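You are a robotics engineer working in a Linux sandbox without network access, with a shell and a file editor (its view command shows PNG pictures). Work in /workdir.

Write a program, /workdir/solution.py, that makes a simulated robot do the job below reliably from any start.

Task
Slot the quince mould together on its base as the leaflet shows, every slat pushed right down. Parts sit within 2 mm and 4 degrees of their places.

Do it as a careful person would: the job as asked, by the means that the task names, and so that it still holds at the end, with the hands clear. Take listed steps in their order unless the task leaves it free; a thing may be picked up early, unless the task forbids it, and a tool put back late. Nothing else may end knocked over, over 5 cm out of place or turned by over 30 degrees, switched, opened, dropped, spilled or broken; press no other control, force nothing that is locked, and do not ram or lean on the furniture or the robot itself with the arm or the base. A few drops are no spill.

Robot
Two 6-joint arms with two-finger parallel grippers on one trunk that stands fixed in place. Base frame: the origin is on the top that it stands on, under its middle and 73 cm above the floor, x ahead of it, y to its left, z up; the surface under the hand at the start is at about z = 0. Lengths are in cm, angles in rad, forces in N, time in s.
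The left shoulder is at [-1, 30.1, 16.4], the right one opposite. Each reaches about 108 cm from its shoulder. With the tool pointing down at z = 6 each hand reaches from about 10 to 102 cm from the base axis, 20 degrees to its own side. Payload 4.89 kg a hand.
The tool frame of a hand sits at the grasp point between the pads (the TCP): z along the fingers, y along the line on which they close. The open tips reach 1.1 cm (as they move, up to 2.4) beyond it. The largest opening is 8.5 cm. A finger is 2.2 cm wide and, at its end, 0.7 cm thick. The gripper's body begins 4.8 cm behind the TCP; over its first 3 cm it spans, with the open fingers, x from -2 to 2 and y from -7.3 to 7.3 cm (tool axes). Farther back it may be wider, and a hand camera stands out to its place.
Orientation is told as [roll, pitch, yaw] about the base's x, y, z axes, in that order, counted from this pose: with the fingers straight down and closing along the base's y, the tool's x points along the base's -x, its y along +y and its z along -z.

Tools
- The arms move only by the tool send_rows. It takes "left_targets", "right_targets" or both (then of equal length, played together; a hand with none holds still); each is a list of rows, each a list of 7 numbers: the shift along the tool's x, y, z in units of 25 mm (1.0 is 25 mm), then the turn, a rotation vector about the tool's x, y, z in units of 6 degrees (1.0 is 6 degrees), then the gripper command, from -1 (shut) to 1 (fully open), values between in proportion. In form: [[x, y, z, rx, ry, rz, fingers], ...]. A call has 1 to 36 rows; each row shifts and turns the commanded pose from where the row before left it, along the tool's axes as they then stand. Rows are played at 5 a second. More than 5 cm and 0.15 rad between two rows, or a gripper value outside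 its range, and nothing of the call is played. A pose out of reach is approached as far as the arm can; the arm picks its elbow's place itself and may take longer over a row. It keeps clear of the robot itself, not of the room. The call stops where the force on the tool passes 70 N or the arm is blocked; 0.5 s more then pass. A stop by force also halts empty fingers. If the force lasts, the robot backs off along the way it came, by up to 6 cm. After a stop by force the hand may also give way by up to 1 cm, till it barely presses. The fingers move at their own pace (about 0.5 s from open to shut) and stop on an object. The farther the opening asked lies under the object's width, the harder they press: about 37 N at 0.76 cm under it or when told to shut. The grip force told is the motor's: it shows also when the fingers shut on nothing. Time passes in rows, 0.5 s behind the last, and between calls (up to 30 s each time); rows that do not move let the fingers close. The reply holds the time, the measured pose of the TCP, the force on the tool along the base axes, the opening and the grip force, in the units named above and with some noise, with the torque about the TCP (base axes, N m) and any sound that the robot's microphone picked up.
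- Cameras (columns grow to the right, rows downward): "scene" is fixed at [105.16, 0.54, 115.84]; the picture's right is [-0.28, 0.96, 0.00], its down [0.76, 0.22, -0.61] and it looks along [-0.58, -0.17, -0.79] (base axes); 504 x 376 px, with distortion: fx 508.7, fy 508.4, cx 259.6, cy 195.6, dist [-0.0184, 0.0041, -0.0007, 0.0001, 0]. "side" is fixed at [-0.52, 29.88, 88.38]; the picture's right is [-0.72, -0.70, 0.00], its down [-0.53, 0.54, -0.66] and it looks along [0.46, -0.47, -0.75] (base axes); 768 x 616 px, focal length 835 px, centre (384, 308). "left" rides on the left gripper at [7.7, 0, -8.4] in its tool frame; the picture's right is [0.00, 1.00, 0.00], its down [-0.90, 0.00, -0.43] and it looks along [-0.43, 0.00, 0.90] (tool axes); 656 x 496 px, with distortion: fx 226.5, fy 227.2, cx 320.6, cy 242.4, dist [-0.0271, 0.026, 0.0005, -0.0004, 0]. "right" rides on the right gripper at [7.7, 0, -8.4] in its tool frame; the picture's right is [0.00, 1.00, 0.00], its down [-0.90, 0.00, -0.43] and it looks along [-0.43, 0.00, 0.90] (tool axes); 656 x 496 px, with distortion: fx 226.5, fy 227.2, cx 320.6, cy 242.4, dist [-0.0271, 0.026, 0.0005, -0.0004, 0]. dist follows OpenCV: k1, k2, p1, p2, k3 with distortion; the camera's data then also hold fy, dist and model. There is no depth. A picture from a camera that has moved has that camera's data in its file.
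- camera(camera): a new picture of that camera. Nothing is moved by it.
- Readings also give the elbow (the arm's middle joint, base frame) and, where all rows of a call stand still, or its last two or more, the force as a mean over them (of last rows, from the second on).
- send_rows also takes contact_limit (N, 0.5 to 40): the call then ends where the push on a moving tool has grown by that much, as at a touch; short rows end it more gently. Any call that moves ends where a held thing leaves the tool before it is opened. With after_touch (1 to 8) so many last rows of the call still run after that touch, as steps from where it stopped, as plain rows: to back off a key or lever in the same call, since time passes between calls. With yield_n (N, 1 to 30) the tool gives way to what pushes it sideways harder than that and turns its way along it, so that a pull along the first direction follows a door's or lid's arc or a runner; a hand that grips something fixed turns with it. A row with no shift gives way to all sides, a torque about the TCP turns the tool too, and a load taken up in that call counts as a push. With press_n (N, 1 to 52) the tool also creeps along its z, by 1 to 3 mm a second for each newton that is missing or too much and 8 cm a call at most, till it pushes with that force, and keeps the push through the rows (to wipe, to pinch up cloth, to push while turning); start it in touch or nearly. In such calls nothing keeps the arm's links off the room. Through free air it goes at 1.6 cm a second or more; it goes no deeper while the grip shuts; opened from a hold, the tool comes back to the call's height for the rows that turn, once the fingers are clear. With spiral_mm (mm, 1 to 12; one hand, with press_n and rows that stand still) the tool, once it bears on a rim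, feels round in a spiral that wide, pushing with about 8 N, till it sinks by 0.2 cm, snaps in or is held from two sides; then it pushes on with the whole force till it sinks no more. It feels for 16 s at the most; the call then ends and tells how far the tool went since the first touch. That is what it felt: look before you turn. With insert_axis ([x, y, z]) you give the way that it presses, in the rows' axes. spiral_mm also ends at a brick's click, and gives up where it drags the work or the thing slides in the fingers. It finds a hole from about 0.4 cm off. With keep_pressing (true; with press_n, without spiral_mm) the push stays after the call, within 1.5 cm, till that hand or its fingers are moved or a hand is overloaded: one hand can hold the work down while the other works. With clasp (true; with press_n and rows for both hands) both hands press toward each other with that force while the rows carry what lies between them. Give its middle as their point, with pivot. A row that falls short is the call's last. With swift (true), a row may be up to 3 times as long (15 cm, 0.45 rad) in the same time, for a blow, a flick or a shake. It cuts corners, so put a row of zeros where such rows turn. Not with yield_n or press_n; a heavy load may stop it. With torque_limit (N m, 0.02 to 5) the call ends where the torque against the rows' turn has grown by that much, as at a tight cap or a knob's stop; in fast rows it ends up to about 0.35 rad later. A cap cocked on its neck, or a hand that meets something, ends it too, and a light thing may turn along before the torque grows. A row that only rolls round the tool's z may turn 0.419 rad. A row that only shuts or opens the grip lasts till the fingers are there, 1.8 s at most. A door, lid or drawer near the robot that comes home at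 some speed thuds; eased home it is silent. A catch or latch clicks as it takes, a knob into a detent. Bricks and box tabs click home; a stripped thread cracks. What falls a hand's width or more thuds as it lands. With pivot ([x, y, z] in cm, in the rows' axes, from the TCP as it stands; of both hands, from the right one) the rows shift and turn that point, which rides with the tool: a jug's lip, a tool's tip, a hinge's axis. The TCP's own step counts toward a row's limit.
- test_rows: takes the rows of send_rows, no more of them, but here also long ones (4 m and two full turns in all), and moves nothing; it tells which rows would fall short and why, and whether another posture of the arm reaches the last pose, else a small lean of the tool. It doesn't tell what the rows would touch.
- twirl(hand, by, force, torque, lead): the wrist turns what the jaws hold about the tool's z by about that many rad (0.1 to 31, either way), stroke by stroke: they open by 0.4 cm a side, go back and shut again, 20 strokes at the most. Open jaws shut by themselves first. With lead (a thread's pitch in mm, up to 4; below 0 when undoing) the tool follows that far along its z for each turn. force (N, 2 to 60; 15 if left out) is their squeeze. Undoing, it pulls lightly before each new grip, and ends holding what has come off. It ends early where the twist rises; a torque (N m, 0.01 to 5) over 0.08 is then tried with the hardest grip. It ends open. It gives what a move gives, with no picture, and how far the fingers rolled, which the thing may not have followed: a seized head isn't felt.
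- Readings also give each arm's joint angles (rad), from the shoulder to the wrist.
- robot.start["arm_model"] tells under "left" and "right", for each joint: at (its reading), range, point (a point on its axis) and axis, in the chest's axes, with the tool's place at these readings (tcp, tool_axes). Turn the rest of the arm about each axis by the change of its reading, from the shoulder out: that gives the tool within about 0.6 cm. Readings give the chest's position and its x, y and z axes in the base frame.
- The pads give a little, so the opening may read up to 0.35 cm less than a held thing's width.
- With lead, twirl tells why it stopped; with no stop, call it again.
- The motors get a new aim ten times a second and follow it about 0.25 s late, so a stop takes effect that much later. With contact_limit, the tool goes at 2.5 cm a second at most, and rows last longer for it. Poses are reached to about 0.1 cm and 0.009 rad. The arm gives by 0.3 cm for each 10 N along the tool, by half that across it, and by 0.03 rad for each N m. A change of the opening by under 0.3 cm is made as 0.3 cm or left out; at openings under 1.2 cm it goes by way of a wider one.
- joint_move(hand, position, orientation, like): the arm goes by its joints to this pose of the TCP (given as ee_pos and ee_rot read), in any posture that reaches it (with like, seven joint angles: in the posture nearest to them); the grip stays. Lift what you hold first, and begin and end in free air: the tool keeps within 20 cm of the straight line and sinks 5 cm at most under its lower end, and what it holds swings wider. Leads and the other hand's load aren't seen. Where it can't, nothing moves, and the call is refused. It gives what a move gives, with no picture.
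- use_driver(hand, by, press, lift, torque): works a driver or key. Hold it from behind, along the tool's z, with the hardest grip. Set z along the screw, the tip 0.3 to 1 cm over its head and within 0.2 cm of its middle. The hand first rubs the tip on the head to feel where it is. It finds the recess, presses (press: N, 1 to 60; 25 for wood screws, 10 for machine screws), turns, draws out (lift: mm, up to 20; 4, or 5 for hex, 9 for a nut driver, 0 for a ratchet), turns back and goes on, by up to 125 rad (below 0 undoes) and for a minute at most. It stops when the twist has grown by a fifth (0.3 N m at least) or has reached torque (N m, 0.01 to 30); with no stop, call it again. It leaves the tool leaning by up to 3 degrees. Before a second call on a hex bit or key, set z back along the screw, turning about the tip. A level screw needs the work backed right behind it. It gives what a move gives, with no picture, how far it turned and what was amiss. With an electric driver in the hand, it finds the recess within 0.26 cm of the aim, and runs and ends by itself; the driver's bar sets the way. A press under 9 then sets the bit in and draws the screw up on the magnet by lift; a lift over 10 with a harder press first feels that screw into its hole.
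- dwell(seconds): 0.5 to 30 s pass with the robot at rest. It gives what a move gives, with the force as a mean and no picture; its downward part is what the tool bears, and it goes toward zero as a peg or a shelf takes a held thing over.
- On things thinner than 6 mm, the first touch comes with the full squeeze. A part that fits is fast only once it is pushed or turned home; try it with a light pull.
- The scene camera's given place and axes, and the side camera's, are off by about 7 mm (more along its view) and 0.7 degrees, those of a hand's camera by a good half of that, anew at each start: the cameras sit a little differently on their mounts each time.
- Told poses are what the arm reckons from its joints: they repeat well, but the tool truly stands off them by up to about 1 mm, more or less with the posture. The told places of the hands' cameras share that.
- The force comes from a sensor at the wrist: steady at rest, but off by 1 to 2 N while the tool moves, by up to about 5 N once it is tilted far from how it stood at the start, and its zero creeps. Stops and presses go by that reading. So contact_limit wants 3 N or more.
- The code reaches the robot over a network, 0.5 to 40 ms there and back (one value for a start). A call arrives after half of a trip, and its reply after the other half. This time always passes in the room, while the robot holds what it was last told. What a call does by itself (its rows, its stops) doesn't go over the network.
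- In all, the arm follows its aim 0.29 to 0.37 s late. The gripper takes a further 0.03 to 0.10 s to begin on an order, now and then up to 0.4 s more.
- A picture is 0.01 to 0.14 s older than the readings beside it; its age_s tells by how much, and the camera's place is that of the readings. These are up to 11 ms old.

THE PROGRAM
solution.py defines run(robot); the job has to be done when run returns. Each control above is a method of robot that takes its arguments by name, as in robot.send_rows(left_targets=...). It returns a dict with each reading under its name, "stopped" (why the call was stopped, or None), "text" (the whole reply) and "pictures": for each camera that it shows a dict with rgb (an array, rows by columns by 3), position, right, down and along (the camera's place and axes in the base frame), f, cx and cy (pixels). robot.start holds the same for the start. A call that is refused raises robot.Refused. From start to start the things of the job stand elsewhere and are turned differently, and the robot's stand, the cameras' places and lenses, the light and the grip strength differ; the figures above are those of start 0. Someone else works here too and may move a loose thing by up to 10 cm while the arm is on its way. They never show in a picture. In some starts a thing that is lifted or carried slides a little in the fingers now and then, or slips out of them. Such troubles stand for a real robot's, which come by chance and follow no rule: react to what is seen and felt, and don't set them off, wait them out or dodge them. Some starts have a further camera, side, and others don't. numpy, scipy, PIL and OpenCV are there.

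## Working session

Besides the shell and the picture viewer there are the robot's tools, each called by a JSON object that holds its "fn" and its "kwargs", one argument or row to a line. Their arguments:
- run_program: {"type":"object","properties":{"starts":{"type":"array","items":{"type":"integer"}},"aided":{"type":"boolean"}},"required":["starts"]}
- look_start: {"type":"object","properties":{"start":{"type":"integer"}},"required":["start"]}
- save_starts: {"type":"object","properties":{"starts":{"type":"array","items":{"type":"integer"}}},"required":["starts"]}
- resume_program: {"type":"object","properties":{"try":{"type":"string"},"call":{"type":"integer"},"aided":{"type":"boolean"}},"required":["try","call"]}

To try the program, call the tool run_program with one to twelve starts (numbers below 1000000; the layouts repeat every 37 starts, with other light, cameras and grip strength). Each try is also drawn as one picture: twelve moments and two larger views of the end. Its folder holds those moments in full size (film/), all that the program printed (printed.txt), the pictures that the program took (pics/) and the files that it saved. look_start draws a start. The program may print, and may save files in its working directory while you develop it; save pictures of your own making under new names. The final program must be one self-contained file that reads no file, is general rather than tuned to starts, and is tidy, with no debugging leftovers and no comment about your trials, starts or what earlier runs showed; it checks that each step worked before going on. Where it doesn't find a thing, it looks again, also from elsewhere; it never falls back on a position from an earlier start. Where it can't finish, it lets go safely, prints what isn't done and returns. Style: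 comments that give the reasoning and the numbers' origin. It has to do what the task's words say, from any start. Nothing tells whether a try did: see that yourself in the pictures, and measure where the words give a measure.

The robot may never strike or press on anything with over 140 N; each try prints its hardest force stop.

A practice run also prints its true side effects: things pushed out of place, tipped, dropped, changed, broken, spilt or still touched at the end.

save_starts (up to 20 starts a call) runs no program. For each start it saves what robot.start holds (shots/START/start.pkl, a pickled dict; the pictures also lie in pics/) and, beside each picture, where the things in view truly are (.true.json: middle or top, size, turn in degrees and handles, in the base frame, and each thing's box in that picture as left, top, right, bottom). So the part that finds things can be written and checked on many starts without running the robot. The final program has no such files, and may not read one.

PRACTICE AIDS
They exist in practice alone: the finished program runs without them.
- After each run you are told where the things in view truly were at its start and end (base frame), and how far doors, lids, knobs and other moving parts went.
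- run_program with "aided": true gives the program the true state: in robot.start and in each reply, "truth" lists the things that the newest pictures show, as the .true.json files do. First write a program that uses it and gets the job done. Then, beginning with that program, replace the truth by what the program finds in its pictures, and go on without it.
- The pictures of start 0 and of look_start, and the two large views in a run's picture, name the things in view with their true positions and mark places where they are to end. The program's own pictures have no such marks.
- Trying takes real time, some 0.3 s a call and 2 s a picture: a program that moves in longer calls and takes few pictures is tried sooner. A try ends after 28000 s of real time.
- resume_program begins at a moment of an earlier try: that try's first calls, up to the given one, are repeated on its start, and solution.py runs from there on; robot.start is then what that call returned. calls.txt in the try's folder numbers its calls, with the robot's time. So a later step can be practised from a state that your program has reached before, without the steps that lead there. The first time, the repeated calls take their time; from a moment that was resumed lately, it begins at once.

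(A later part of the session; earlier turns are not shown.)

```bash
cd /workdir && cat src/e_task.py
```

```text
# ------------------------------------------------------------------ the job
class Job:
    """The steps of the job. Only one arm is over the boards at a time, but for when a part changes hands."""

    def __init__(self, robot):
        self.scene = Scene()
        self.base = self.scene.base
        self.left, self.right = self.arms = Arm(robot, "left", self.scene), Arm(robot, "right", self.scene)
        # Between the arms' feet stands a mast, with a plate that juts out to x = 8.
        self.stands = [self.left.foot, self.right.foot, box((-13, 8), (-6, 6), (0, 90))]
        self.inspected = True  # nothing has happened to the mould since it was last looked over
        self.setbacks = 0
        self.chance = np.random.default_rng(0)

    def other(self, arm):
        return self.right if arm is self.left else self.left

    def free_arms(self, y):
        """The arms that hold nothing, the one on this side first."""
        return [arm for arm in self.arms[::1 if y > TABLE_MIDDLE else -1] if arm.held is None]

    def obstacles(self, without=None):
        """What a free hand must keep off, including the place where the other one waits with a part."""
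        table = box((-50, 150), (-100, 100), (-10, 0))
        waiting = [(arm.rest @ at(z=30), np.array([14, 10, 36])) for arm in self.arms if arm.held is not None]
        return self.scene.boxes(without) + self.stands + [table] + waiting

    def look(self, arm):
        """A picture, with a check on the held part. Light changes its score by up to 30 %; a slide halves it."""
        view = arm.look()
        part = arm.held
        if part is not None:
            score, part.grasp = InHand(view, part).near(view.hand @ part.grasp)
            part.sure &= score > 0.7 * part.score
            log(" grasp", view.no, fmt(part.grasp), round(score, 2), "w", arm.read("grip_width"))  # DBG
            view.boxes.append(part.box(view.hand @ part.grasp))
        return view

    # -------------------------------------------------------------- finding the boards
    def survey(self, arm, board):
        """Look for the board from high up, from several places.

        The search begins where the board was last seen, or else before the robot for the base and on the
        arm's own side for a holder. The hand stays between the arms' feet and the leaflet.
        """
        x, y = (30, 0) if board is self.base else (30, 22 * arm.sign)
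        if board.pose is not None:
            x, y = board.pose[:2, 3]
        for dx, dy, yaw in ((0, 0, 0), (-5, 10, 0.5), (-5, -10, -0.5), (4, 20, 0), (4, -20, 0), (-9, 0, 0)):
            goal = at(np.clip(x, 28, 34) + dx, y + dy * arm.sign, SURVEY_Z, yaw * arm.sign)
            if arm.reaches(arm.route(goal, SURVEY_Z)):
                arm.travel(goal, SURVEY_Z)
                if self.scene.spot([self.look(arm)], board, search=np.inf) is not None:
                    return
        raise Setback(f"the {board.name} was not found")

    def calibrate(self, arm):
        """Find how the hand's camera truly sits, from four views of the base that have to agree.

        The camera's error turns with the hand and the base does not, so the views are turned widely.
        """
        self.other(arm).park()
        self.survey(arm, self.base)
        seen = []
        for yaw, dy in ((-1.3, 0), (0, 5), (0, -5), (1.3, 0)):
            arm.travel(at(*self.base.pose[:2, 3], CARRY_Z, yaw) @ at(3, dy))
            view = arm.look()
            T = self.scene.spot([view], self.base, search=np.inf)
            if T is None:
                raise Setback("the base was lost from sight")
            T = fit([view], self.scene.board_model(self.base), T, [1, 1, 1, 0.1, 0.1, 0.1], (1.5, 1.5)).pose
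            seen.append((view, inv(view.camera) @ T))

        def miss(x):
            # x is the camera's error (six numbers), then the base's shift and turn. Each term is taken over what
            # it may be off: 0.2 mm and 1.5 mrad for a view, 4 mm and 10 mrad for the mount, 0.2 mm for the height.
            to_base, error = inv(self.base.pose @ at(*x[6:])), pose(x[:3], x[3:6])
            each = [twist(to_base @ view.told @ error @ T) / np.repeat([0.02, 0.0015], 3) for view, T in seen]
            return np.r_[np.concatenate(each), x[:3] / 0.4, x[3:6] / 0.01, x[8] / 0.02]

        found = least_squares(miss, np.zeros(10), x_scale="jac")
        log("calib", arm.side, found.x, np.abs(found.fun).max())  # DBG
        if np.abs(found.fun).max() > 8:  # One view that is fitted 3 mm wrong gives more than that.
            raise Setback("the views of the base disagree")
        arm.eye_error = pose(found.x[:3], found.x[3:6])
        self.base.pose = levelled(self.base.pose @ at(*found.x[6:]), BASE_TOP)
        self.scene.spot_leaflet([view for view, _ in seen])

    # -------------------------------------------------------------- taking a part from its holder
    def choose_hold(self, part):
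        """An arm and a grasp that reach the part. Close to an arm's foot, the hand has to lean outward."""
        T = facing(part.holder.pose @ part.slot)
        for arm in self.free_arms(part.holder.pose[1, 3]):
            self.other(arm).park()
            for lean in (0, 0.15, 0.3):
                grasp = pitched(-lean) @ part.hold
                if arm.reaches(arm.route(T @ inv(grasp), CARRY_Z)):
                    return arm, grasp
        raise Setback(f"no arm reaches the {part.name}")

    def take(self, part):
        """Take a part from its slot, with a look just before going down and another before closing."""
        holder = part.holder
        arm, grasp = self.choose_hold(part)

        def slot():
            return facing(holder.pose @ part.slot)

        # From 5 up the tips are clear of all parts. Opened by 2, the fingers go between the neighbours.
        above = at(z=5) @ slot() @ inv(grasp)
        arm.travel(above, opening=part.thickness + 2)
        if self.scene.spot([arm.look()], holder) is None:
            self.survey(arm, holder)
            raise Setback(f"the {holder.name} has moved")
        goal = slot() @ inv(grasp)
        if norm(goal[:2, 3] - above[:2, 3]) > 1:
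            raise Setback(f"the {holder.name} has moved")
        arm.go(at(z=3.5) @ goal)
        arm.go(goal, step=0.25, contact_limit=6)

        view = arm.look()
        self.scene.spot([view], holder)
        found = self.scene.stands_at([view], part, slot())
        log(" part", view.no, fmt(inv(slot()) @ found.pose), round(found.share, 2), found.count)  # DBG
        if found.share < 0.3:
            part.lose(slot())
            raise Setback(f"the {part.name} is not in its slot")
        # Closing stands the part upright in the middle of the fingers.
        grasp = inv(view.hand) @ slot()
        grasp[1, 3] = 0
        self.close_on(arm, part, Hold(grasp, part.thickness, 0, True, 0))
        view = arm.look(free=False)
        part.score, part.grasp = InHand(view, part).near(view.hand @ grasp)
        log(" grasp", view.no, fmt(part.grasp), round(part.score, 2), "w", arm.read("grip_width"))  # DBG
        part.sure = True
        arm.go(at(z=1.6) @ arm.aim, step=0.4)  # slowly out of the slot, which is 1.0 deep

    def close_on(self, arm, part, hold):
        """The pads give a little, so the opening may read up to 0.35 less than the width between them."""
        before = arm.opening
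        if not -0.35 < arm.set_fingers(0) - hold.width < 0.25:
            log("  missed", arm.read("grip_width"), hold.width)  # DBG
            arm.set_fingers(before)
            if part.where != "hand":
                part.lose(arm.aim)
            raise Setback(f"the fingers missed the {part.name}")
        arm.held, part.where = part, "hand"
        part.grasp, part.width, part.ready = hold.grasp, hold.width, hold.ready
        part.sure, part.misses = False, 0

    # -------------------------------------------------------------- setting a part in
    def feel_grasp(self, arm, part, seat):
        """Find out how a part that may have slid sits in the fingers.

        The hand's camera sees it edge on, and tells its depth and slope badly. So it is pressed on something
        flat, where 2 N turn it level: a rail on the base between its groove and the flowers, a slat aslant
        across the rails, where it meets no notch. The picture then has to tell only its place along its length.
        """
        if part.is_rail:
            flat = seat @ at(0, 1.3, GROOVE_DEPTH)
        else:
            flat = aslant(at(*self.base.pose[:2, 3], seat[2, 3] + part.height, yaw_of(seat)), 0.5)
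        goal = flat @ inv(part.grasp)
        arm.travel(at(z=4) @ goal)
        if arm.move(at(z=-1.5) @ goal, step=0.3, contact_limit=9):
            raise Setback(f"the {part.name} met nothing below it")
        view = arm.look(free=False)
        hand = InHand(view, part)  # DBG
        level = levelled(view.hand @ part.grasp, flat[2, 3])
        log("FEEL", part.name, view.no, "was", fmt(part.grasp), "level", fmt(inv(view.hand) @ level), arm.read("wrist_force"))  # DBG
        part.score, part.grasp = InHand(view, part).along(level)
        hand.along(level); log("  felt", fmt(part.grasp), round(part.score, 2), [(float(round(G[0, 3], 2)), float(round(s, 2))) for s, G in hand.all])  # DBG
        part.sure = True

    @staticmethod
    def missed(part, how):
        """The setback of a part that did not go in. Its grasp is felt anew before the next try."""
        part.sure, part.misses = False, part.misses + 1
        return Setback(f"the {part.name} {how}")

    def line_up(self, arm, part, offset, point, tolerance):
        """Bring the held part to offset from its seat, and this point of it to within tolerance.

        Each picture shows both the part and the base, so the camera's own error drops out. The arm
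        lands at random within 0.5 mm of its aim, so it backs off and lands anew till it is close enough.
        """
        for yaw in (0, np.pi):
            first = facing(self.base.pose @ part.place, yaw)
            if arm.reaches(arm.route(first @ inv(part.grasp), CARRY_Z)):
                break
        else:
            raise Setback(f"the {arm.side} arm does not reach the place of the {part.name}")

        def seat():
            return facing(self.base.pose @ part.place, yaw_of(first))

        def approach(goal):
            arm.travel(at(z=max(3, CARRY_Z - goal[2, 3])) @ goal)

        approach(seat() @ offset @ inv(part.grasp))
        for _ in range(14):
            view = self.look(arm)
            seen = self.scene.spot([view], self.base)
            if seen is None:
                self.survey(arm, self.base)
                raise Setback("the base has moved")
            if not part.sure:
                self.feel_grasp(arm, part, seat())
                approach(seat() @ offset @ inv(part.grasp))
                continue
            # The base's height is taken as seen, since the arm's own may be off by 1 mm.
            target = at(z=np.clip(seen[2, 3] - BASE_TOP, -0.1, 0.1)) @ seat() @ offset
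            goal = target @ inv(part.grasp)
            error = apply(inv(target) @ view.hand @ part.grasp, point) - point
            turn = twist(inv(goal) @ view.hand)[3:]
            log(" err", error, turn)  # DBG
            if np.abs(turn).max() < 0.007:  # The wrist does no better, so it is left as it is.
                if (np.abs(error) < tolerance).all():
                    return
                goal[:3, :3] = arm.aim[:3, :3]
                goal[:3, 3] = view.hand[:3, 3] - target[:3, :3] @ error
            if norm(error[:2]) > 1.5:
                approach(goal)
            else:
                arm.go(at(0.4, 0.4, 0.8) @ goal, goal, rest=1)
        raise Setback(f"the {part.name} could not be lined up")

    @staticmethod
    def height_over_seat(arm, part):
        return (arm.measured() @ part.grasp)[2, 3] - BASE_TOP - MOULD_HEIGHT

    def set_rail(self, arm, part):
        """Put a rail into its groove, which has 1.2 mm of play and no lead-in.

        So the rail's near corner goes in first and slides to the groove's end. The rest follows like a blade
        of scissors, guided by the groove's sides. The slope holds the far end 1.0 higher than that corner.
        """
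        slope, inset = 0.045, 0.3
        aside = 0.8 * PLAY * DITHER[part.misses]
        corner = pose((-part.length / 2, 0, -part.height))
        hover = corner @ pose((inset, aside, GROOVE_DEPTH + 0.4), (0, -slope, 0)) @ inv(corner)
        self.line_up(arm, part, hover, corner[:3, 3], (0.1, 0.025, 0.1))
        free = arm.force()
        along = (arm.aim @ part.grasp)[:3, 0] * (1, 1, 0)

        def load():
            found = arm.force() - free
            log("  load", found, round(found @ along, 1))  # DBG
            return found

        # The corner goes 0.4 deep. A rail's end gives 1 mm for each 1.4 N, so one that lies on the rim shows well.
        arm.go(at(z=-0.8) @ arm.aim, step=0.2)
        if load()[2] > 1.8:
            raise self.missed(part, "met the groove's rim")
        for shift in (inset + 2 * PLAY, 0.15, 0.15, 0.15):
            arm.go(pose(-shift * along) @ arm.aim, step=0.2)
            if load() @ along > 1.2:
                break
        pivot = part.grasp @ corner
        arm.go(at(z=-0.05) @ arm.aim @ pivot @ pitched(slope) @ inv(pivot), step=0.12)
        if load()[2] > 2.5:
            raise self.missed(part, "met the groove's rim with its far end")
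        arm.move(pose(PLAY * along - (0, 0, GROOVE_DEPTH)) @ arm.aim, step=0.15, contact_limit=7)
        log("  down", round(self.height_over_seat(arm, part), 2))  # DBG
        if self.height_over_seat(arm, part) > GROOVE_DEPTH / 2:
            raise self.missed(part, "did not go down")
        # Easing off by PLAY only takes the push out of the arm, so the rail stays at the groove's near end.
        self.scene.shift_rail(part, -PLAY * np.sign(along @ self.base.pose[:3, 0]))

    def set_slat(self, arm, part):
        """Lower a slat from 0.9 over the rails. The notches' bevels take up 2 mm.

        Once past the bevels it may bind, as it is held off its middle. It is pushed home after it is let go.
        """
        hover = at(BEVEL * DITHER[part.misses], 0, part.height + 0.9)
        self.line_up(arm, part, hover, np.array([0, 0, -part.height]), (0.08, 0.06, 0.2))
        arm.move(at(z=-part.height - 1.3) @ arm.aim, step=0.3, contact_limit=9)
        log("  down", round(self.height_over_seat(arm, part), 2))  # DBG
        if self.height_over_seat(arm, part) > MOULD_HEIGHT - NOTCH_DEPTH - BEVEL / 2:
            self.inspected = False
            raise self.missed(part, "did not enter the notches")

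    @staticmethod
    def let_go(arm, part):
        """Leave a part in the mould. The fingers open no more than its cells allow."""
        arm.held, part.where, part.lean = None, "base", np.eye(4)
        arm.set_fingers(part.thickness + 1.2)
        arm.go(at(z=BASE_TOP + MOULD_HEIGHT + TIP + 2.5 - arm.aim[2, 3]) @ arm.aim, step=1.5, rest=1)
< truncated lines 291-345 >
...art):
        """Look for a loose part where it was lost, then round the boards and farther out.

        A part in plain sight scores about 0.1, and stray edges score up to 0.04. A dark part that is half
        hidden scores no better than these, so such a pose is taken only if no place has a better one.
        """
        scene = self.scene
        centres = [part.near] + [b.pose[:2, 3] + (dx, 0) for dx in (0, -12) for b in (part.holder, self.base)]
        centres += [scene.rail_holder.pose[:2, 3] + (0, 16), scene.slat_holder.pose[:2, 3] - (0, 16)]
        best, best_score, part.seen = None, 0.02, None
        for _ in range(len(centres) + 2):
            if not centres:
                break
            centre = centres.pop(0)
            _, views = self.views_round(centre)
            if not views:
                continue
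            state(self, part, views)  # DBG
            scene.review(views)
            homes = self.base.pose @ part.place, part.holder.pose @ part.slot
            T, score = Search(scene, views, part).best([home @ at(z=z) for home in homes for z in (0, 0.5)])
            log("FOUND", part.name, [v.no for v in views], fmt(T @ at(z=-part.height / 2)), round(score, 3))  # DBG
            if score > best_score:
                best, best_score = T, score
                if norm(T[:2, 3] - centre) > 11:  # Outside the ring of views it is seen too roughly to grasp.
                    centres.insert(0, T[:2, 3])
                    continue
            if best_score > 0.045:
                break
        if best is None:
            raise Trouble(f"the {part.name} was not found")
        part.seen, part.near = best, best[:2, 3]
        return best

    def by_cost(self, options, cost):
        """The cheapest first. A little chance in the order keeps a failed way from being tried for ever."""
        return sorted(options, key=lambda option: cost(option) + self.chance.uniform(0, 0.1 * self.setbacks))

    def pick_up(self, part, T):
        """Take the part as it lies at T, but not in a way that has failed. False if there is no such way."""
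        def cost(option):
            # A hand on the part's edges reaches the meeting unturned if the top edge points to the other arm.
            arm, hold, Q, _ = option
            hand = Q @ inv(hold.grasp)
            return hold.cost + 0.7 * (hold.roll == arm.sign) + 0.15 * abs(yaw_of(hand)) - 0.005 * arm.sign * hand[1, 3]

        arms = self.free_arms(0)
        options = [(arm, hold, Q, opening) for hold, Q, opening in free_holds(part, T, self.obstacles(without=part))
                   for arm in arms if (hold.ready or len(arms) == 2)
                   and not any(np.allclose(Q @ inv(hold.grasp), hand, atol=0.12) for hand in part.in_vain)]
        for arm, hold, Q, opening in self.by_cost(options, cost)[:40]:
            self.other(arm).park()
            goal = Q @ inv(hold.grasp)
            if arm.reaches(arm.route(goal @ at(z=4), SEARCH_Z) + [goal]):
                log("PICK", arm.side, "roll", hold.roll, fmt(inv(hold.grasp)), "at", fmt(goal), opening, round(cost((arm, hold, Q, 0)), 2))  # DBG
                arm.travel(goal @ at(z=4), SEARCH_Z, opening=opening)
                arm.look()
                part.in_vain.append(goal)
                arm.go(goal @ at(z=3), goal, step=0.2, contact_limit=6)
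                self.close_on(arm, part, hold)
                part.in_vain.clear()
                arm.go(goal @ at(z=3), step=0.4)
                return True
        return False

    def make_room(self, part, T):
        """Slide the part clear of its neighbours, but not in a way that has failed to move it from here."""
        def cost(way):
            return way.cost + 4 * sum(norm(place - T[:3, 3]) < 1.5 and on_top == way.on_top and ahead @ way.shift > 2
                                      for place, on_top, ahead in part.slid)

        for way in self.by_cost(slides(part, T, self.obstacles(without=part)), cost)[:60]:
            end = pose(way.shift) @ way.hand
            for arm in self.free_arms(end[1, 3]):
                self.other(arm).park()
                if arm.reaches(arm.route(way.hand, SEARCH_Z) + [end, at(z=SEARCH_Z - end[2, 3]) @ end]):
                    log("SLIDE", arm.side, way.on_top, fmt(way.hand), way.shift, round(cost(way), 1))  # DBG
                    part.slid.append((T[:3, 3], way.on_top, way.shift / norm(way.shift)))
                    part.lose(pose(self.slide(arm, way)) @ T)
                    return
        raise Trouble(f"the {part.name} lies where no hand can get at it")

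    @staticmethod
    def slide(arm, way):
        """Slide a part in steps of 1.5, and tell how far the hand went.

        A part slides at 0.7 N or less, and 4 N on top of it add 2. With 0.5 N more in the mean of two steps,
        it has jammed or takes a board along.
        """
        steps, ahead = int(norm(way.shift) / 1.5) + 1, way.shift / norm(way.shift)
        arm.travel(at(z=3) @ way.hand, SEARCH_Z, opening=0)
        arm.look()
        free = arm.force()
        if arm.move(at(z=-1.0 * way.on_top) @ way.hand, step=0.2, contact_limit=4) == way.on_top:
            raise Setback("a loose part does not lie as it seemed to")
        how, pushes = {"press_n": 4} if way.on_top else {"contact_limit": 6}, []
        for _ in range(steps):
            done = arm.move(pose(way.shift / steps) @ arm.aim, step=0.3, rest=3, **how)
            log("  sliding", done, arm.read("wrist_force") - free)  # DBG
            pushes.append((free - arm.read("wrist_force")) @ ahead)
            if not done or np.mean(pushes[-2:]) > 1.2 + 2 * way.on_top:
                break
        arm.aim = arm.measured()
        gone = (arm.aim - way.hand)[:3, 3]
        arm.go(pose((0, 0, 0.5) - 0.5 * ahead) @ arm.aim, pose((0, 0, 5) - 0.5 * ahead) @ arm.aim, step=1)
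        return gone

    def retrieve(self, part):
        """Find a loose part, and leave it, push it home, pick it up or make room for that, as it lies."""
        T, seat = self.find(part), self.base.pose @ part.place
        if part.within(T, seat, SEATED):
            part.where = "base"
            return
        if part is not self.scene.todo()[0] and part.within(T, part.holder.pose @ part.slot, LEANING):
            part.where = "holder"
            return
        self.inspected = False
        locked = part.is_rail and self.scene.rails_locked()
        if locked or (not part.is_rail and part.within(T, seat, PROUD)):
            arm = self.free_arms(T[1, 3])[0]
            self.other(arm).park()
            if self.push_home(arm, part):
                part.where = "base"
                return
        if locked:
            raise Trouble(f"the {part.name} does not go down")
        if self.pick_up(part, T):
            return
        busy = [arm for arm in self.arms if arm.held is not None]
        if busy:  # It takes both hands to turn a part upright.
            self.put_down(busy[0])
            self.pick_up(part, T)
        else:
            self.make_room(part, T)

    def hand_over(self, giver, part):
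        """Pass the part to the other hand, which takes it a quarter turn nearer to upright."""
        taker = self.other(giver)
        taker.park()
        part.misses += 1  # till the taker has it
        # On the way there the hand turns only as far as keeps the wrist off its end, so the part sweeps little.
        arrival = at(yaw=np.clip(giver.yaw(), -2, 2) - giver.yaw()) @ giver.aim
        arrival[:3, 3] = MEETING
        giver.travel(arrival, SEARCH_Z)
        for _, T, hold, Q in self.by_cost(meetings(part, giver.sign), lambda way: way[0])[:20]:
            offer, goal = T @ inv(part.grasp), Q @ inv(hold.grasp)
            way = giver.route(offer, 0)
            if not giver.reaches(way):
                continue
            giver.go(*way, rest=1)
            if not taker.reaches(taker.route(goal @ at(z=9), 0) + [goal]):
                continue
            log("MEET", giver.side, fmt(offer), "taker roll", hold.roll, fmt(inv(hold.grasp)), fmt(goal))  # DBG
            taker.travel(goal @ at(z=9), 0, opening=hold.width + 3)
            giver.look()
            giver.go(offer)
            taker.look()
            taker.go(goal, step=0.3, contact_limit=6)
            self.close_on(taker, part, hold)
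            giver.held = None
            giver.set_fingers(giver.read("grip_width") + 2)
            giver.go(giver.aim @ at(z=9), step=1.5)
            giver.park()
            return
        raise Setback(f"the {part.name} could not be passed to the other hand")

    def straighten(self, arm, rail):
        """Stand a rail that leans in its groove upright, by closing the fingers on it. True if it then is."""
        goal = facing(self.base.pose @ rail.place) @ inv(rail.hold)
        arm.travel(at(z=5) @ goal, opening=rail.thickness + 3)
        arm.look()
        arm.go(at(z=3.5) @ goal)
        arm.go(goal, step=0.25, contact_limit=6)
        arm.set_fingers(0)
        log("STRAIGHTEN", rail.name, arm.read("grip_width"), arm.read("wrist_force"))  # DBG
        self.let_go(arm, rail)
        return self.seated([arm.look()], rail)

    def inspect(self):
        """Look the mould over: at the end, and after anything that may have knocked a rail aslant."""
        placed = [part for part, _ in self.scene.standing_on(self.base)]
        if placed:
            arm, views = self.views_round(self.base.pose[:2, 3])
            if not views or self.scene.spot(views, self.base, search=np.inf) is None:
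                raise Setback("the base was lost from sight")
            for part in [part for part in placed if not self.seated(views, part)]:
                leans = part.is_rail and not self.scene.rails_locked() and self.seated(views, part, LEANING)
                if not (leans and self.straighten(arm, part)):
                    part.lose(self.base.pose @ part.place)
        self.inspected = True

    def resting_place(self, arm, part):
        """Where the hand may lay its part down: in its slot if it is held upright, else where the table is clear.

        The table is at least as wide as the arms' feet stand apart. More room than 5 is of no use, so
        of such places the nearest to the base is taken.
        """
        hands = np.array([at(x, y, 1) for x in range(16, 38, 2) for y in range(-42, 43, 2)])
        body = part.box(part.flat(part.grasp))
        room = clearance(hands, [body] + whole_hand(MAX_OPENING), self.scene.boxes() + self.stands)
        cost = [0.02 * norm((self.base.pose - T)[:2, 3]) + cramped(T) for T in hands] - np.minimum(room, 5)
        slot = [facing(part.holder.pose @ part.slot) @ inv(part.grasp)] if part.ready else []
        for goal in [*slot, *hands[np.argsort(cost)[:30]]]:
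            if arm.reaches(arm.route(goal, SEARCH_Z)):
                return goal
        raise Trouble(f"there is no room to lay the {part.name} down")

    def put_down(self, arm):
        """Lower a held part till it touches, let go of it and draw back."""
        part = arm.held
        self.other(arm).park()
        if part is not None:
            goal = self.resting_place(arm, part)
            arm.travel(at(z=SEARCH_Z - goal[2, 3]) @ goal, SEARCH_Z)
            arm.look()
            arm.move(at(z=-0.2) @ goal, step=0.3, contact_limit=5)
            arm.held = None
            part.lose(arm.aim)
            part.seen = arm.aim @ part.grasp
            arm.set_fingers(part.width + 1.5)
            arm.move(arm.aim @ at(z=6), step=1)
        arm.park()

    # -------------------------------------------------------------- the whole job
    def step(self):
        """Do the next thing that is due. False once all is done."""
        for arm, holder in ((self.right, self.scene.slat_holder), (self.left, self.scene.rail_holder)):
            if arm.eye_error is None:
                self.calibrate(arm)
            if holder.pose is None:
                self.survey(arm, holder)
        todo = self.scene.todo()
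        loose = [part for part in todo if part.where == "loose"]
        holding = {arm.held: arm for arm in self.arms if arm.held is not None}
        # The leaflet leaves the order of the rails free; a slat waits till all before it are in.
        due = [part for part in todo if part in holding and (part is todo[0] or part.is_rail)]
        if any(not part.ready for part in holding):
            part, arm = holding.popitem()
            if part.misses < 2:
                self.hand_over(arm, part)
            else:  # It may have turned in the fingers.
                self.put_down(arm)
        elif loose and len(holding) < 2:
            self.retrieve(loose[-1])  # The last to have been handled lies on top.
        elif not self.inspected and len(holding) < 2:
            self.inspect()
        elif not todo:
            for arm in self.arms:
                arm.park()
            return False
        elif due and due[0].misses < len(DITHER):
            self.set_in(holding[due[0]], due[0])
            self.inspected &= len(todo) > 1
        elif due or len(holding) == 2:  # to take it anew, or to free a hand
            self.put_down(holding[(due or list(holding))[0]])
        else:
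            self.take(todo[0])
        return True

    def back_out(self):
        """Draw the hands back along their fingers, an empty one first in case it is round a held part.

        Far over on the other side, the other arm may be in the way of that. Then the hand moves toward its own.
        """
        for arm in sorted(self.arms, key=lambda arm: arm.held is not None):
            if not arm.parked:
                with suppress(Setback):
                    if not arm.move(arm.aim @ at(z=6), step=1):
                        arm.move(at(y=5 * arm.sign) @ arm.aim, step=0.4, contact_limit=4)

    def run(self):
        """The job takes 16 steps if all goes well, and a fall adds about five."""
        for arm in self.arms:
            with suppress(Setback):  # A hand may start over the leaflet, so it leaves well above that.
                arm.travel(arm.rest, SURVEY_Z + 8, opening=0)
        for _ in range(80):
            try:
                if not self.step():
                    return
            except Setback:
                log("SETBACK", repr(__import__("sys").exc_info()[1]))  # DBG
                self.setbacks += 1
                self.back_out()
                if self.setbacks > 20:
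                    raise
        raise Trouble("too many tries")


def run(robot):
    job = Job(robot)
    try:
        job.run()
    except (Trouble, Setback, robot.Refused) as trouble:
        for arm in job.arms:
            with suppress(Trouble, Setback, robot.Refused):
                job.put_down(arm)
        missing = ", ".join(part.name for part in job.scene.todo())
        print(f"Not done: {trouble}.", f"Not in place: {missing}." if missing else "The mould is unchecked.")
    finally:  # DBG
        dump()  # DBG
```

```bash
cd /workdir && cat src/d_arm.py && sed -n 288,348p src/e_task.py
```

```text
# ------------------------------------------------------------------ the arms
class Arm:
    """One arm. Rows add to the commanded pose, so that pose is tracked here as aim."""

    def __init__(self, robot, side, scene):
        self.robot, self.side, self.scene = robot, side, scene
        self.sign = 1 if side == "left" else -1
        self.reply = robot.start
        self.opening = MAX_OPENING
        self.bias = np.zeros(3)  # from the TCP as the readings tell it to the TCP as the pictures tell it
        self.eye_error = None
        self.aim = self.measured()
        self.held = None
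        x, y = robot.start["arm_model"][side]["point"][0][:2]
        self.foot = box((x - 8, x + 8), (y - 8, y + 8), (0, 24))  # up to the shoulder

    @property
    def rest(self):
        """Where the hand waits. Stretched out beside the leaflet, the arm is out of the other one's way.

        With a part it waits near, low and 15 short of the table's side, so that the part could not fall far.
        """
        if self.held is None:
            return at(52, 52 * self.sign, SURVEY_Z)
        return at(34, TABLE_MIDDLE + (TABLE_HALF - 15) * self.sign, SEARCH_Z)

    @property
    def parked(self):
        return norm(self.aim[:3, 3] - self.rest[:3, 3]) < 2

    def read(self, name):
        return np.array(self.reply[f"{self.side}_{name}"], float)

    def measured(self):
        T = np.eye(4)
        T[:3, :3] = Rotation.from_euler("xyz", self.read("ee_rot")).as_matrix()
        T[:3, 3] = self.read("ee_pos") + self.bias
        return T

    def yaw(self):
        """The hand's yaw as the wrist counts it, on past a half turn. The first and last joint tell it roughly."""
        joints = self.read("joint angles")
        rough = self.sign * (joints[-1] - joints[0])
        return rough + wrap(yaw_of(self.aim) - rough)

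    def rows(self, goals, step, turn):
        """Rows of at most that step and turn through the goals, in the robot's units of 2.5 cm and 6 degrees."""
        rows = []
        for start, goal in zip([self.aim, *goals], goals):
            shift, spin = goal[:3, 3] - start[:3, 3], twist(inv(start) @ goal)[3:]
            n = max(1, int(np.ceil(max(norm(shift) / step, norm(spin) / turn))))
            for k in range(n):
                R = start[:3, :3] @ Rotation.from_rotvec(spin * k / n).as_matrix()
                rows.append([*FLIP @ R.T @ shift / n / 2.5, *FLIP @ spin / n / np.radians(6)])
        return rows

    def targets(self, rows):
        return {f"{self.side}_targets": [[*map(float, row), 2 * self.opening / MAX_OPENING - 1] for row in rows]}

    def reaches(self, goals):
        """Whether the arm can go through the goals. Nothing moves."""
        try:
            text = self.robot.test_rows(**self.targets(self.rows(goals, 10, 0.4)))["text"]
        except self.robot.Refused:
            return False
        if "short" in text: log("  no reach", self.side, fmt(goals[-1]), text[text.find("(row"):][:70])  # DBG
        return "short" not in text

    def move(self, *goals, opening=None, step=4.0, rest=0, **limits):
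        """Go through the goals in straight lines, then stand for rest rows. False if it didn't get there.

        A row may be 5 cm and 0.15 rad at the most, and a call may have 36 of them.
        """
        if opening is not None:
            self.opening = min(opening, MAX_OPENING)
        rows = self.rows(goals, step, 0.13) + [np.zeros(6)] * rest
        self.aim = goals[-1].copy() if goals else self.aim
        for k in range(0, len(rows), 36):
            self.reply = self.robot.send_rows(**self.targets(rows[k:k + 36]), **limits)
            note(self)  # DBG
            if self.reply["stopped"] or "out of reach" in self.reply["text"]:
                self.aim = self.measured()
                self.check_hold()
                return False
        self.check_hold()
        return True

    def check_hold(self):
        """Shut fingers read zero; on the thinnest part they read 0.6, less up to 0.35 that the pads give."""
        if self.held is not None and self.read("grip_width") < 0.25:
            part, self.held = self.held, None
            part.lose(self.aim)
            raise Setback(f"the {part.name} slipped out of the fingers")

    def go(self, *goals, **how):
        """A move that is not meant to touch anything."""
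        if not self.move(*goals, **how):
            raise Setback(f"the {self.side} arm was held up")

    def route(self, goal, z):
        """Up to height z, across, and down to the goal.

        A place that may be beside the leaflet is left and reached by way of x = 32, which is before it.
        The wrist turns just under half a round either way from the arm's heading, and not through the far side.
        """
        # Beyond y = 25 the shoulder swings out to x = 19 and up to z = 24, so a rail's end has to pass above it.
        if self.held is not None and self.held.is_rail and max(abs(self.aim[1, 3]), abs(goal[1, 3])) > 25:
            z = max(z, SURVEY_Z)

        def way_out(T):
            over = at(z=max(0.0, z - T[2, 3])) @ T
            return [over, at(32 - T[0, 3]) @ over if T[0, 3] > self.scene.fence and z <= SURVEY_Z else over]

        out, back = way_out(self.aim), way_out(goal)[::-1]
        heading = np.arctan2(goal[1, 3] - SHOULDER[1] * self.sign, goal[0, 3] - SHOULDER[0])
        start, end = np.r_[out[1][:3, 3], self.yaw()], np.r_[back[0][:3, 3], heading + wrap(yaw_of(goal) - heading)]
        between = np.linspace(start, end, 2 + int(abs(end[3] - start[3]) / 3))[1:-1]
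        stops = [*out, *(at(*stop) for stop in between), *back]
        return [T for T, before in zip(stops, [self.aim, *stops]) if not np.allclose(T, before)] + [goal]

    def travel(self, goal, z=CARRY_Z, **how):
        """Go by that route. A last row at rest lets the arm settle for a picture."""
        self.go(*self.route(goal, z), rest=1, **how)

    def park(self):
        if not self.parked:
            self.go(*self.route(self.rest, SEARCH_Z))

    def set_fingers(self, opening):
        """The opening that the fingers come to. They take about three rows."""
        self.move(opening=opening, rest=3)
        return float(self.read("grip_width"))

    def force(self):
        """The force on the hand as a mean at rest, where it is good to 0.5 N."""
        self.move(rest=3)
        return self.read("wrist_force")

    def look(self, free=True):
        """A picture from the hand's camera; free tells that the hand presses on nothing.

        The picture's told pose is finer than the tool's. So it also trims the aim, which drifts over long
        moves: wholly where it is off by more than the arm's scatter, and by a quarter within that.
        """
        reply = self.robot.camera(camera=self.side)
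        truth(self, reply)  # DBG
        view = View(reply["pictures"][self.side], self.eye_error, float(self.read("grip_width")))
        view.no = shot(self, reply["pictures"][self.side])  # DBG
        self.bias += 0.5 * (view.hand[:3, 3] - self.measured()[:3, 3])
        if free:
            error = twist(inv(self.aim) @ view.hand)
            error -= 0.75 * np.clip(error, -SCATTER, SCATTER)
            self.aim = self.aim @ pose(error[:3], error[3:])
        return view
        arm.held, part.where, part.lean = None, "base", np.eye(4)
        arm.set_fingers(part.thickness + 1.2)
        arm.go(at(z=BASE_TOP + MOULD_HEIGHT + TIP + 2.5 - arm.aim[2, 3]) @ arm.aim, step=1.5, rest=1)

    def push_home(self, arm, part):
        """Press a part's middle with the shut fingertips, harder if need be. True if it is then flush.

        The tips are set aslant, so that both bear on the part and the seam between them does not lie along it.
        """
        top = aslant(facing(self.base.pose @ part.place, yaw_of(arm.aim)), np.pi / 4) @ at(z=TIP)
        arm.travel(at(z=2.5) @ top, 0, opening=0)
        for force in (12, 30):
            # The arm gives 1 cm for 33 N. When stopped it eases off, so a flush part reads about 0.1 proud.
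            arm.move(at(z=-0.2 - force / 33) @ top, step=0.1, contact_limit=force)
            proud = arm.measured()[2, 3] - top[2, 3]
            log("  pushed", force, round(proud, 2), arm.read("wrist_force"))  # DBG
            if proud < 0.2:
                break
        arm.go(at(z=2.5) @ top, step=1.5, rest=1)
        return -0.15 < proud < 0.25

    def seated(self, views, part, tolerance=SEATED):
        """Whether the pictures show the part upright in its place, both ends down."""
        seat = self.base.pose @ part.place
        found = self.scene.stands_at(views, part, seat)
        log("SEATED?", part.name, [v.no for v in views], np.abs(apply(inv(seat) @ found.pose, [0, 0, 0])), round(found.share, 2), found.count)  # DBG
        return found.share > 0.4 and part.within(found.pose, seat, tolerance)

    def set_in(self, arm, part):
        """Put the held part in its place, and check it there: a rail by sight, a slat by touch."""
        self.other(arm).park()
        (self.set_rail if part.is_rail else self.set_slat)(arm, part)
        self.let_go(arm, part)
        view = arm.look()
        self.scene.spot([view], self.base)
        if not (self.seated([view], part) if part.is_rail else self.push_home(arm, part)):
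            part.lose(self.base.pose @ part.place)
            raise Setback(f"the {part.name} is not in its place")

    # -------------------------------------------------------------- after a fall
    def views_round(self, centre):
        """A free arm, and its pictures of a spot from six sides, with the fingers opened out of the way."""
        for arm in self.free_arms(centre[1]):
            self.other(arm).park()
            views = []
            for dx, dy, yaw in ((-7, -10, 0), (6, -5, 1.4), (-3, -3, 0.7), (-3, 3, -0.7), (6, 5, -1.4), (-7, 10, 0)):
                for back in (0, 5, -5):
                    goal = at(centre[0] + dx - back, centre[1] + dy, SEARCH_Z, yaw) @ at(-MOUNT[0, 3])
                    free = clearance(goal[None], whole_hand(MAX_OPENING), self.obstacles())[0] > 1
                    if free and arm.reaches(arm.route(goal, SEARCH_Z)):
                        arm.travel(goal, SEARCH_Z, opening=MAX_OPENING)
                        views.append(arm.look())
                        break
            if len(views) >= 4:
                return arm, views
        return None, []

    def find(self, part):
        """Look for a loose part where it was lost, then round the boards and farther out.

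        A part in plain sight scores about 0.1, and stray edges score up to 0.04. A dark part that is half
```

```bash
cd /workdir && cat src/c_find.py
```

```text
# ------------------------------------------------------------------ finding a part that has fallen
class Search:
    """Finds a part in any pose, from several views.

    Straight edges that the known things don't explain are placed in space from pairs of views. The part
    is laid along each such line, rolled round it and slid along it, and the best poses are refined.
    """

    def __init__(self, scene, views, part):
        self.views, self.part, self.boards = views, part, scene.boards
        self.boxes = scene.boxes(without=part)
        self.edges, self.normals = part.outline()
        self.worth = [self.weigh(view, scene.edges(view, without=part)) for view in views]
        self.depth = [self.sight(view) for view in views]

    @staticmethod
    def weigh(view, known_edges):
        """What an edge of the part is worth at each pixel, for two blurs and 8 directions.

        That is 0.7 on a sharp edge, -0.3 on smooth wood, -1 away from wood and 0 on a known thing's edge.
        """
        k, pixel, _ = view.cells(known_edges[:, :3], known_edges[:, 3:6])
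        known = np.zeros((8, *view.rgb.shape[:2]), np.uint8)
        for dk in (-1, 0, 1):
            known[(k + dk) % 8, pixel[:, 1], pixel[:, 0]] = 1
        new = np.array([cv2.dilate(m, np.ones((3, 3))) == 0 for m in known])
        wood = cv2.dilate(view.redness(), np.ones((7, 7))) > WOOD
        return {blur: np.where(wood, new * (view.edge_maps(blur) - PLAIN), -1) for blur in (SHARP, WIDE)}

    def sight(self, view):
        """How far each pixel sees before it meets the hand or a known thing. Every second pixel will do."""
        v, u = np.indices(view.rgb.shape[:2])
        pixels = np.stack([u, v], -1)[::2, ::2]
        rays = view.rays(pixels.reshape(-1, 2) + 0.5)
        depth = np.minimum(free_path(view.eye, rays, self.boxes, 0), free_path(view.eye, rays, view.boxes, 0.3))
        return depth.reshape(pixels.shape[:2])[v // 2, u // 2] + 0.4

    def evidence(self, points, along, blur):
        """The worth of edges at these points in each view. One seen end on, or hidden, tells nothing."""
        found = []
        for view, worth, depth in zip(self.views, self.worth, self.depth):
            k, pixel, inside = view.cells(points, along)
            u, v = pixel[..., 0], pixel[..., 1]
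            distance = norm(points - view.eye, axis=-1)
            broadside = 1 - (np.sum((points - view.eye) * along, -1) / distance) ** 2
            found.append(worth[blur][k, v, u] * broadside * (inside & (distance < depth[v, u])))
        return np.array(found)

    @staticmethod
    def segments(view, worth):
        """The rays to both ends of each new straight edge of 2 cm (18 px) or more in a view."""
        grey = (70 * np.log1p(view.rgb[..., 1] / 8)).astype(np.uint8)  # so that edges in the shade count too
        ends = cv2.createLineSegmentDetector(cv2.LSD_REFINE_STD, 0.8, 0.6, 1.0).detect(grey)[0].reshape(-1, 2, 2)
        ends = np.clip(ends, 0, np.array(grey.shape[::-1]) - 1)
        d = ends[:, 1] - ends[:, 0]
        u, v = np.linspace(ends[:, 0], ends[:, 1], 12).round().astype(int).transpose(2, 0, 1)
        ends = ends[(norm(d, axis=1) > 18) & (worth[SHARP][direction(d), v, u].mean(0) > 0)]
        return view.rays(ends.reshape(-1, 2)).reshape(-1, 2, 3)

    def lines(self, count):
        """The end points of the likeliest new straight edges in space, from the table up to 13 cm above it."""
        rays = [self.segments(view, worth) for view, worth in zip(self.views, self.worth)]
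        lines = []
        for (a, own), (b, others) in permutations(zip(self.views, rays), 2):
            planes = np.cross(others[:, 0], others[:, 1])
            depth = (planes @ (b.eye - a.eye))[:, None, None] / (np.einsum("mk,nek->mne", planes, own) + 1e-9)
            ends = (a.eye + depth[..., None] * own).reshape(-1, 2, 3)
            length = norm(ends[:, 1] - ends[:, 0], axis=1)
            low = ((ends[..., 2] > -0.2) & (ends[..., 2] < 12.8)).all(1)
            lines.append(ends[low & (length > 2.5) & (length < self.part.length + 1)])
        lines = np.vstack(lines)
        span = lines[:, 1] - lines[:, 0]
        length = norm(span, axis=1)
        score = self.evidence(np.linspace(lines[:, 0], lines[:, 1], 12), span / length[:, None], SHARP).mean((0, 1))
        score *= np.sqrt(length)
        best = []
        while len(best) < count and score.max(initial=0) > 0:
            k = score.argmax()
            best.append(lines[k])
            same = norm(np.cross(lines - lines[k, 0], span[k] / length[k]), axis=2) < 0.25
            score[same.all(1)] = 0
        return best

    def scores(self, poses, blur, chosen=slice(None)):
        """The mean evidence for the part's edges. Those across it count double, since grain runs lengthwise."""
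        edges, normals = self.edges[chosen], self.normals[chosen]
        points = apply_all(poses, edges[:, :3])
        found = self.evidence(points, apply_all(poses, edges[:, 3:6], False), blur)
        for view, seen in zip(self.views, found):
            eyes = apply_all(inv(poses), view.eye[None])[:, 0]
            seen *= (np.einsum("nk,msk->nms", eyes, normals) > np.einsum("mk,msk->ms", edges[:, :3], normals)).any(2)
        weight = np.where(np.abs(edges[:, 3]) > 0.5, 1, 2)
        # No part lies below the table's or a board's top, but for an upright one in a slot that is 1.0 deep.
        over = [(np.abs(apply(inv(b.pose), points)[..., :2]) < np.subtract(b.half, 0.3)).all(2) for b in self.boards]
        ground = np.max([board.top * inside for board, inside in zip(self.boards, over)], 0)
        sunk = (ground - points[..., 2]).max(1) - np.where(np.abs(poses[:, 2, 2]) > 0.9, 1.2, 0.4)
        return found.mean(0) @ weight / weight.sum() - 0.1 * np.maximum(sunk, 0)

    def on_line(self, line):
        """Likely poses in which an outer edge of the part lies on the line. Steps are about 3 px."""
        part, length, x = self.part, norm(line[1] - line[0]), self.edges[:, 0]
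        frame = pose(line.mean(0), Rotation.align_vectors([line[1] - line[0]], [(1, 0, 0)])[0].as_rotvec())
        rolls = frame @ np.array([rolled(a) for a in np.arange(0, 2 * np.pi, 0.07)])
        faces = [at(y=s * part.thickness / 2) for s in (-1, 1)]

        def lay(corners, nearby, shifts, count):
            # The roll is judged by the edges near the line, the shifts by all.
            poses = np.vstack([rolls @ corner @ face for corner in corners for face in faces])
            rough = self.scores(poses, SHARP, np.flatnonzero(nearby)[::3 if length > 8 else 1])
            for _ in range(count):
                k = rough.argmax()
                rough[max(k - 1, 0):k + 2] = -np.inf
                shifted = poses[k] @ np.array(shifts)
                yield shifted[self.scores(shifted, WIDE, slice(0, None, 3)).argmax()]

        room = (part.length - length + 3) / 2
        yield from lay([at(), at(z=part.height)], (np.abs(self.edges[:, 3]) > 0.5) & (np.abs(x) < length / 2),
                       [at(s) for s in np.arange(-room, room, 0.3)], round(2 * length))
        if -1.5 < length - part.height < 0.5:  # It may be an end. So short a line can point 0.08 rad off.
            end = at(part.length / 2, 0, part.height / 2)
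            swings = product((-0.3, 0, 0.3), np.linspace(-0.08, 0.08, 7), np.linspace(-0.05, 0.05, 5))
            yield from lay([pitched(s * np.pi / 2) @ end for s in (-1, 1)], x < 4 - part.length / 2,
                           [inv(end) @ pose((0, 0, z), (0, a, b)) @ end for z, a, b in swings], 3)

    def model(self, view, T):
        eye = apply(inv(T), view.eye)
        edges = self.edges[(np.einsum("mk,msk->ms", eye - self.edges[:, :3], self.normals) > 0).any(1)]
        return edges[view.sees(apply(T, edges[:, :3]), self.boxes, margin=0)]

    def best(self, guesses):
        """The part's likeliest pose and its score. The guesses and the 20 best unlike poses are refined."""
        poses = np.array([*guesses, *(T for line in self.lines(100) for T in self.on_line(line))])
        rough = self.scores(poses, WIDE)
        marks = apply_all(poses, np.array([(0, 0, 0), (0, 0, -self.part.height)]))
        starts = list(guesses)
        for _ in range(20):
            k = rough.argmax()
            starts.append(poses[k])
            rough[(norm(marks - marks[k], axis=2) < 0.3).all(1)] = -np.inf
        spread = [0.5, 0.5, 0.5, 0.2, 0.1, 0.1]
        poses = np.array([fit(self.views, self.model, T, spread, (4, 2.5, 1.5)).pose for T in starts])
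        scores = self.scores(poses, SHARP)
        self.all = poses, scores  # DBG
        T, corners = poses[scores.argmax()], self.part.corners
        # A part that lies flat may seem up to 4 mm off its ground, as its edges blur into those of its shadow.
        for flat in [self.part.flat(T, ground) for ground in (0, HOLDER_TOP, BASE_TOP)]:
            if np.abs(apply(flat, corners) - apply(T, corners)).max() < 0.45:
                return flat, scores.max()
        return T, scores.max()


# ------------------------------------------------------------------ ways to take up a loose part
# A grasp is the part's pose in the hand's frame. Roll counts quarter turns round the part, from its top edge.
# Ready means that the part can be set in from that grasp.
Hold = namedtuple("Hold", "grasp width roll ready cost")


def holds(part):
    """All grasps to choose from: by the faces from either long edge, and by the long edges from either face.

    The pads sit between the notches. The cost grows for a shallow or slanting grip, and by about
    1 for each time that the part must change hands before it can be set in.
    """
    usual = -part.hold[0, 3]
    places = (0, -6.2, 6.2, -7.3, 7.3) if part.is_rail else (usual, -usual, 3.6, -3.6)
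    found = []
    for x, roll, pitch in product(places, (0, 1, -1, 2), (0, 0.3, -0.3, 0.7, -0.7)):
        if roll % 2:  # The tips' lowest corners go past the part, or stop just short of what it lies on.
            width, across = part.height, part.thickness
            depths = across + np.array([1.3, 0.6, 0.1, -0.05, -0.2]) - FINGER * abs(np.sin(pitch))
        else:
            width, across = part.thickness, part.height
            depths = part.hold[2, 3] + TIP - np.array([0, 0.7, 1.4])
        # From any other place on the part, the camera could not tell well where it ends.
        ready, cost = roll == 0 and x == usual and abs(pitch) < 0.5, 0
        if x * pitch < 0 and abs(pitch) > 0.5:
            continue  # Leaning that far over the part, it would leave no room for the other hand.
        if not ready:
            cost = 1 if roll % 2 and x != 0 else 2.5
            cost += 0.4 * (not part.is_rail and x > 0) + 0.03 * abs(x) + (x * pitch < 0) * 3 / max(abs(x), 1)
        for depth in depths:
            hand = at(x, 0, -part.height / 2) @ rolled(roll * np.pi / 2) @ at(z=across / 2 - depth)
            hand = hand @ pitched(pitch) @ at(z=tip_reach(width))
            found.append(Hold(inv(hand), width, roll, ready, cost + 1.5 * abs(pitch) + 0.4 * (depths[0] - depth)))
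    return found


def free_holds(part, T, obstacles):
    """The grasps of the part at T that come from within 50 degrees of above and touch nothing else.

    Each comes with the part's pose as it counts it (its two ends are alike) and the opening to come in with:
    0.9 to spare on each side if there is room for that, else 0.35, which is still more than the aim's error.
    """
    found = []
    for Q, roll in product((T, T @ at(yaw=np.pi)), (0, 1, -1, 2)):
        options = [hold for hold in holds(part) if hold.roll == roll and (Q @ inv(hold.grasp))[2, 2] > 0.64]
        if not options:
            continue
        hands, width = np.array([Q @ inv(hold.grasp) for hold in options]), options[0].width
        free = clearance(hands, whole_hand(width), obstacles) > 0
        for margin in (0.9, 0.35):
            opening = width + 2 * margin
            gaps = [clearance(hands @ at(z=back), whole_hand(opening), obstacles + [part.box(T)]) for back in (0, 4)]
            fits = free & (np.min(gaps, 0) > 0)
            found += [(hold._replace(cost=hold.cost + 3 * (1 - hand[2, 2]) + cramped(hand) - margin), Q, opening)
                      for hold, hand, ok in zip(options, hands, fits) if ok]
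            free &= ~fits
    return found


# The shut fingertips slide a part from behind it or, where there is no room for that, by pressing on it.
Slide = namedtuple("Slide", "cost hand on_top shift")


def slide_starts(body, heading, obstacles):
    """Where the shut hand may begin to slide the box body along heading.

    Behind it, the tips begin 0.7 away and 0.2 over the table or a board, which leaves 0.4 of the thinnest part
    to bear on. They push best in the middle. On top of it they hold with only half their push. That does for
    a part on the cloth, but one on a board is likely to take the board along.
    """
    middle, half = body
    up = np.argmax(np.abs(middle[2, :3]))
    top = middle[:3, 3] + middle[:3, up] * half[up] * np.sign(middle[2, up])
    on_board = middle[2, 3] - np.abs(middle[2, :3]) @ half > 1
    backs = at(*middle[:2, 3], 0.2, heading) @ np.array([at(x) for x in np.arange(-16, 0, 0.1)])
    found = []
    for yaw in wrap(heading + np.array([0, np.pi / 2]), np.pi):
        found.append(Slide(2.5 + 6 * on_board + 0.2 * abs(yaw), at(*top, yaw) @ at(z=0.3 + TIP), True, None))
        for ground, side, lean in product((0, HOLDER_TOP, BASE_TOP), (0, 0.8, -0.8, 1.6, -1.6), (0, 0.3)):
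            tips = backs @ at(0, side, ground + FINGER * np.sin(lean), -heading)
            hands = tips @ pitched(lean) @ at(0, 0, TIP, yaw)
            meets = clearance(at(z=0.2) @ hands, gripper(0)[:4], [body]) < 0
            hand = hands[meets.argmax() - 7]
            if meets.any() and clearance(hand[None], whole_hand(0), obstacles + [body])[0] > 0.1:
                cost = 0.1 * ground + 0.4 * abs(side) + 0.2 * abs(yaw) + 2 * lean + cramped(hand)
                found.append(Slide(cost, hand, False, None))
    return found


def slides(part, T, obstacles):
    """All ways to slide the part at T into the open, lengthwise or sideways."""
    body, flat = part.box(T), part.flat(T)
    found = []
    for heading in yaw_of(T) + np.arange(4) * np.pi / 2:
        ahead, starts = at(yaw=heading)[:3, 0], slide_starts(body, heading, obstacles)
        for distance in (3, 5.5, 8, 11, 14):
            way = np.array([pose(s * ahead) for s in np.linspace(0, distance + 0.7, 12)])
            starts = [start for start in starts if clearance(way @ start.hand, whole_hand(0), obstacles).min() > 0]
            # The part touches things already, so what counts is that it goes no deeper into any of them.
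            gaps = [np.minimum(clearance(way, [body], [thing]), 0) for thing in obstacles]
            if not starts or any(gap.min() < gap[0] - 0.5 for gap in gaps):
                if distance == 3:  # As a last resort, a nudge may unhook a notch that has caught on a corner.
                    found += [start._replace(cost=start.cost + 11, shift=distance * ahead) for start in starts]
                break
            # A part that leans on something lies flat once it is past that.
            shift = pose(distance * ahead)
            past = clearance(shift[None], [part.box(flat)], obstacles)[0] > -0.05
            after = free_holds(part, shift @ (flat if past else T), obstacles)
            cost = min(hold.cost for hold, _, _ in after) + 0.15 * distance if after else 8 - 0.1 * distance
            cost += 0.3 * cramped(shift @ levelled(T, 0))
            found += [start._replace(cost=start.cost + cost, shift=way[-1, :3, 3]) for start in starts]
    return found


def meetings(part, giver_sign):
    """Ways to pass the held part on: cost, its pose, and the taker's hold with the part's pose as that counts it.

    The hands meet in a V, each leaning to its own arm's side, one on the part's faces and one on its edges.
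    """
    found = []
    for hold, ends, swing in product(holds(part), (np.eye(4), at(yaw=np.pi)), (0, 0.3, -0.3)):
        giver, taker = inv(part.grasp), ends @ inv(hold.grasp)
        if hold.width == part.width or abs(taker[0, 2]) > 0.5:
            continue
        up, left = giver[:3, 2] + taker[:3, 2], giver_sign * (giver[:3, 2] - taker[:3, 2])
        T = np.eye(4)
        T[:3, :3] = [axis / norm(axis) for axis in (np.cross(left, up), left, up)]
        T = at(*MEETING, swing) @ T @ at(z=part.height / 2)
        turned = sum(abs(yaw_of(T @ hand)) for hand in (giver, taker))
        found.append((hold.cost + 0.2 * turned, T, hold, T @ ends))
    # The taker comes in opened by 3 and the giver leaves opened by 2.
    hand = carried(inv(part.grasp), whole_hand(part.width + 2))
    takers = np.array([inv(T) @ Q @ inv(hold.grasp) for _, T, hold, Q in found])
    free = clearance(takers, whole_hand(found[0][2].width + 3), hand) > 0.5
    return [way for way, ok in zip(found, free) if ok]
```

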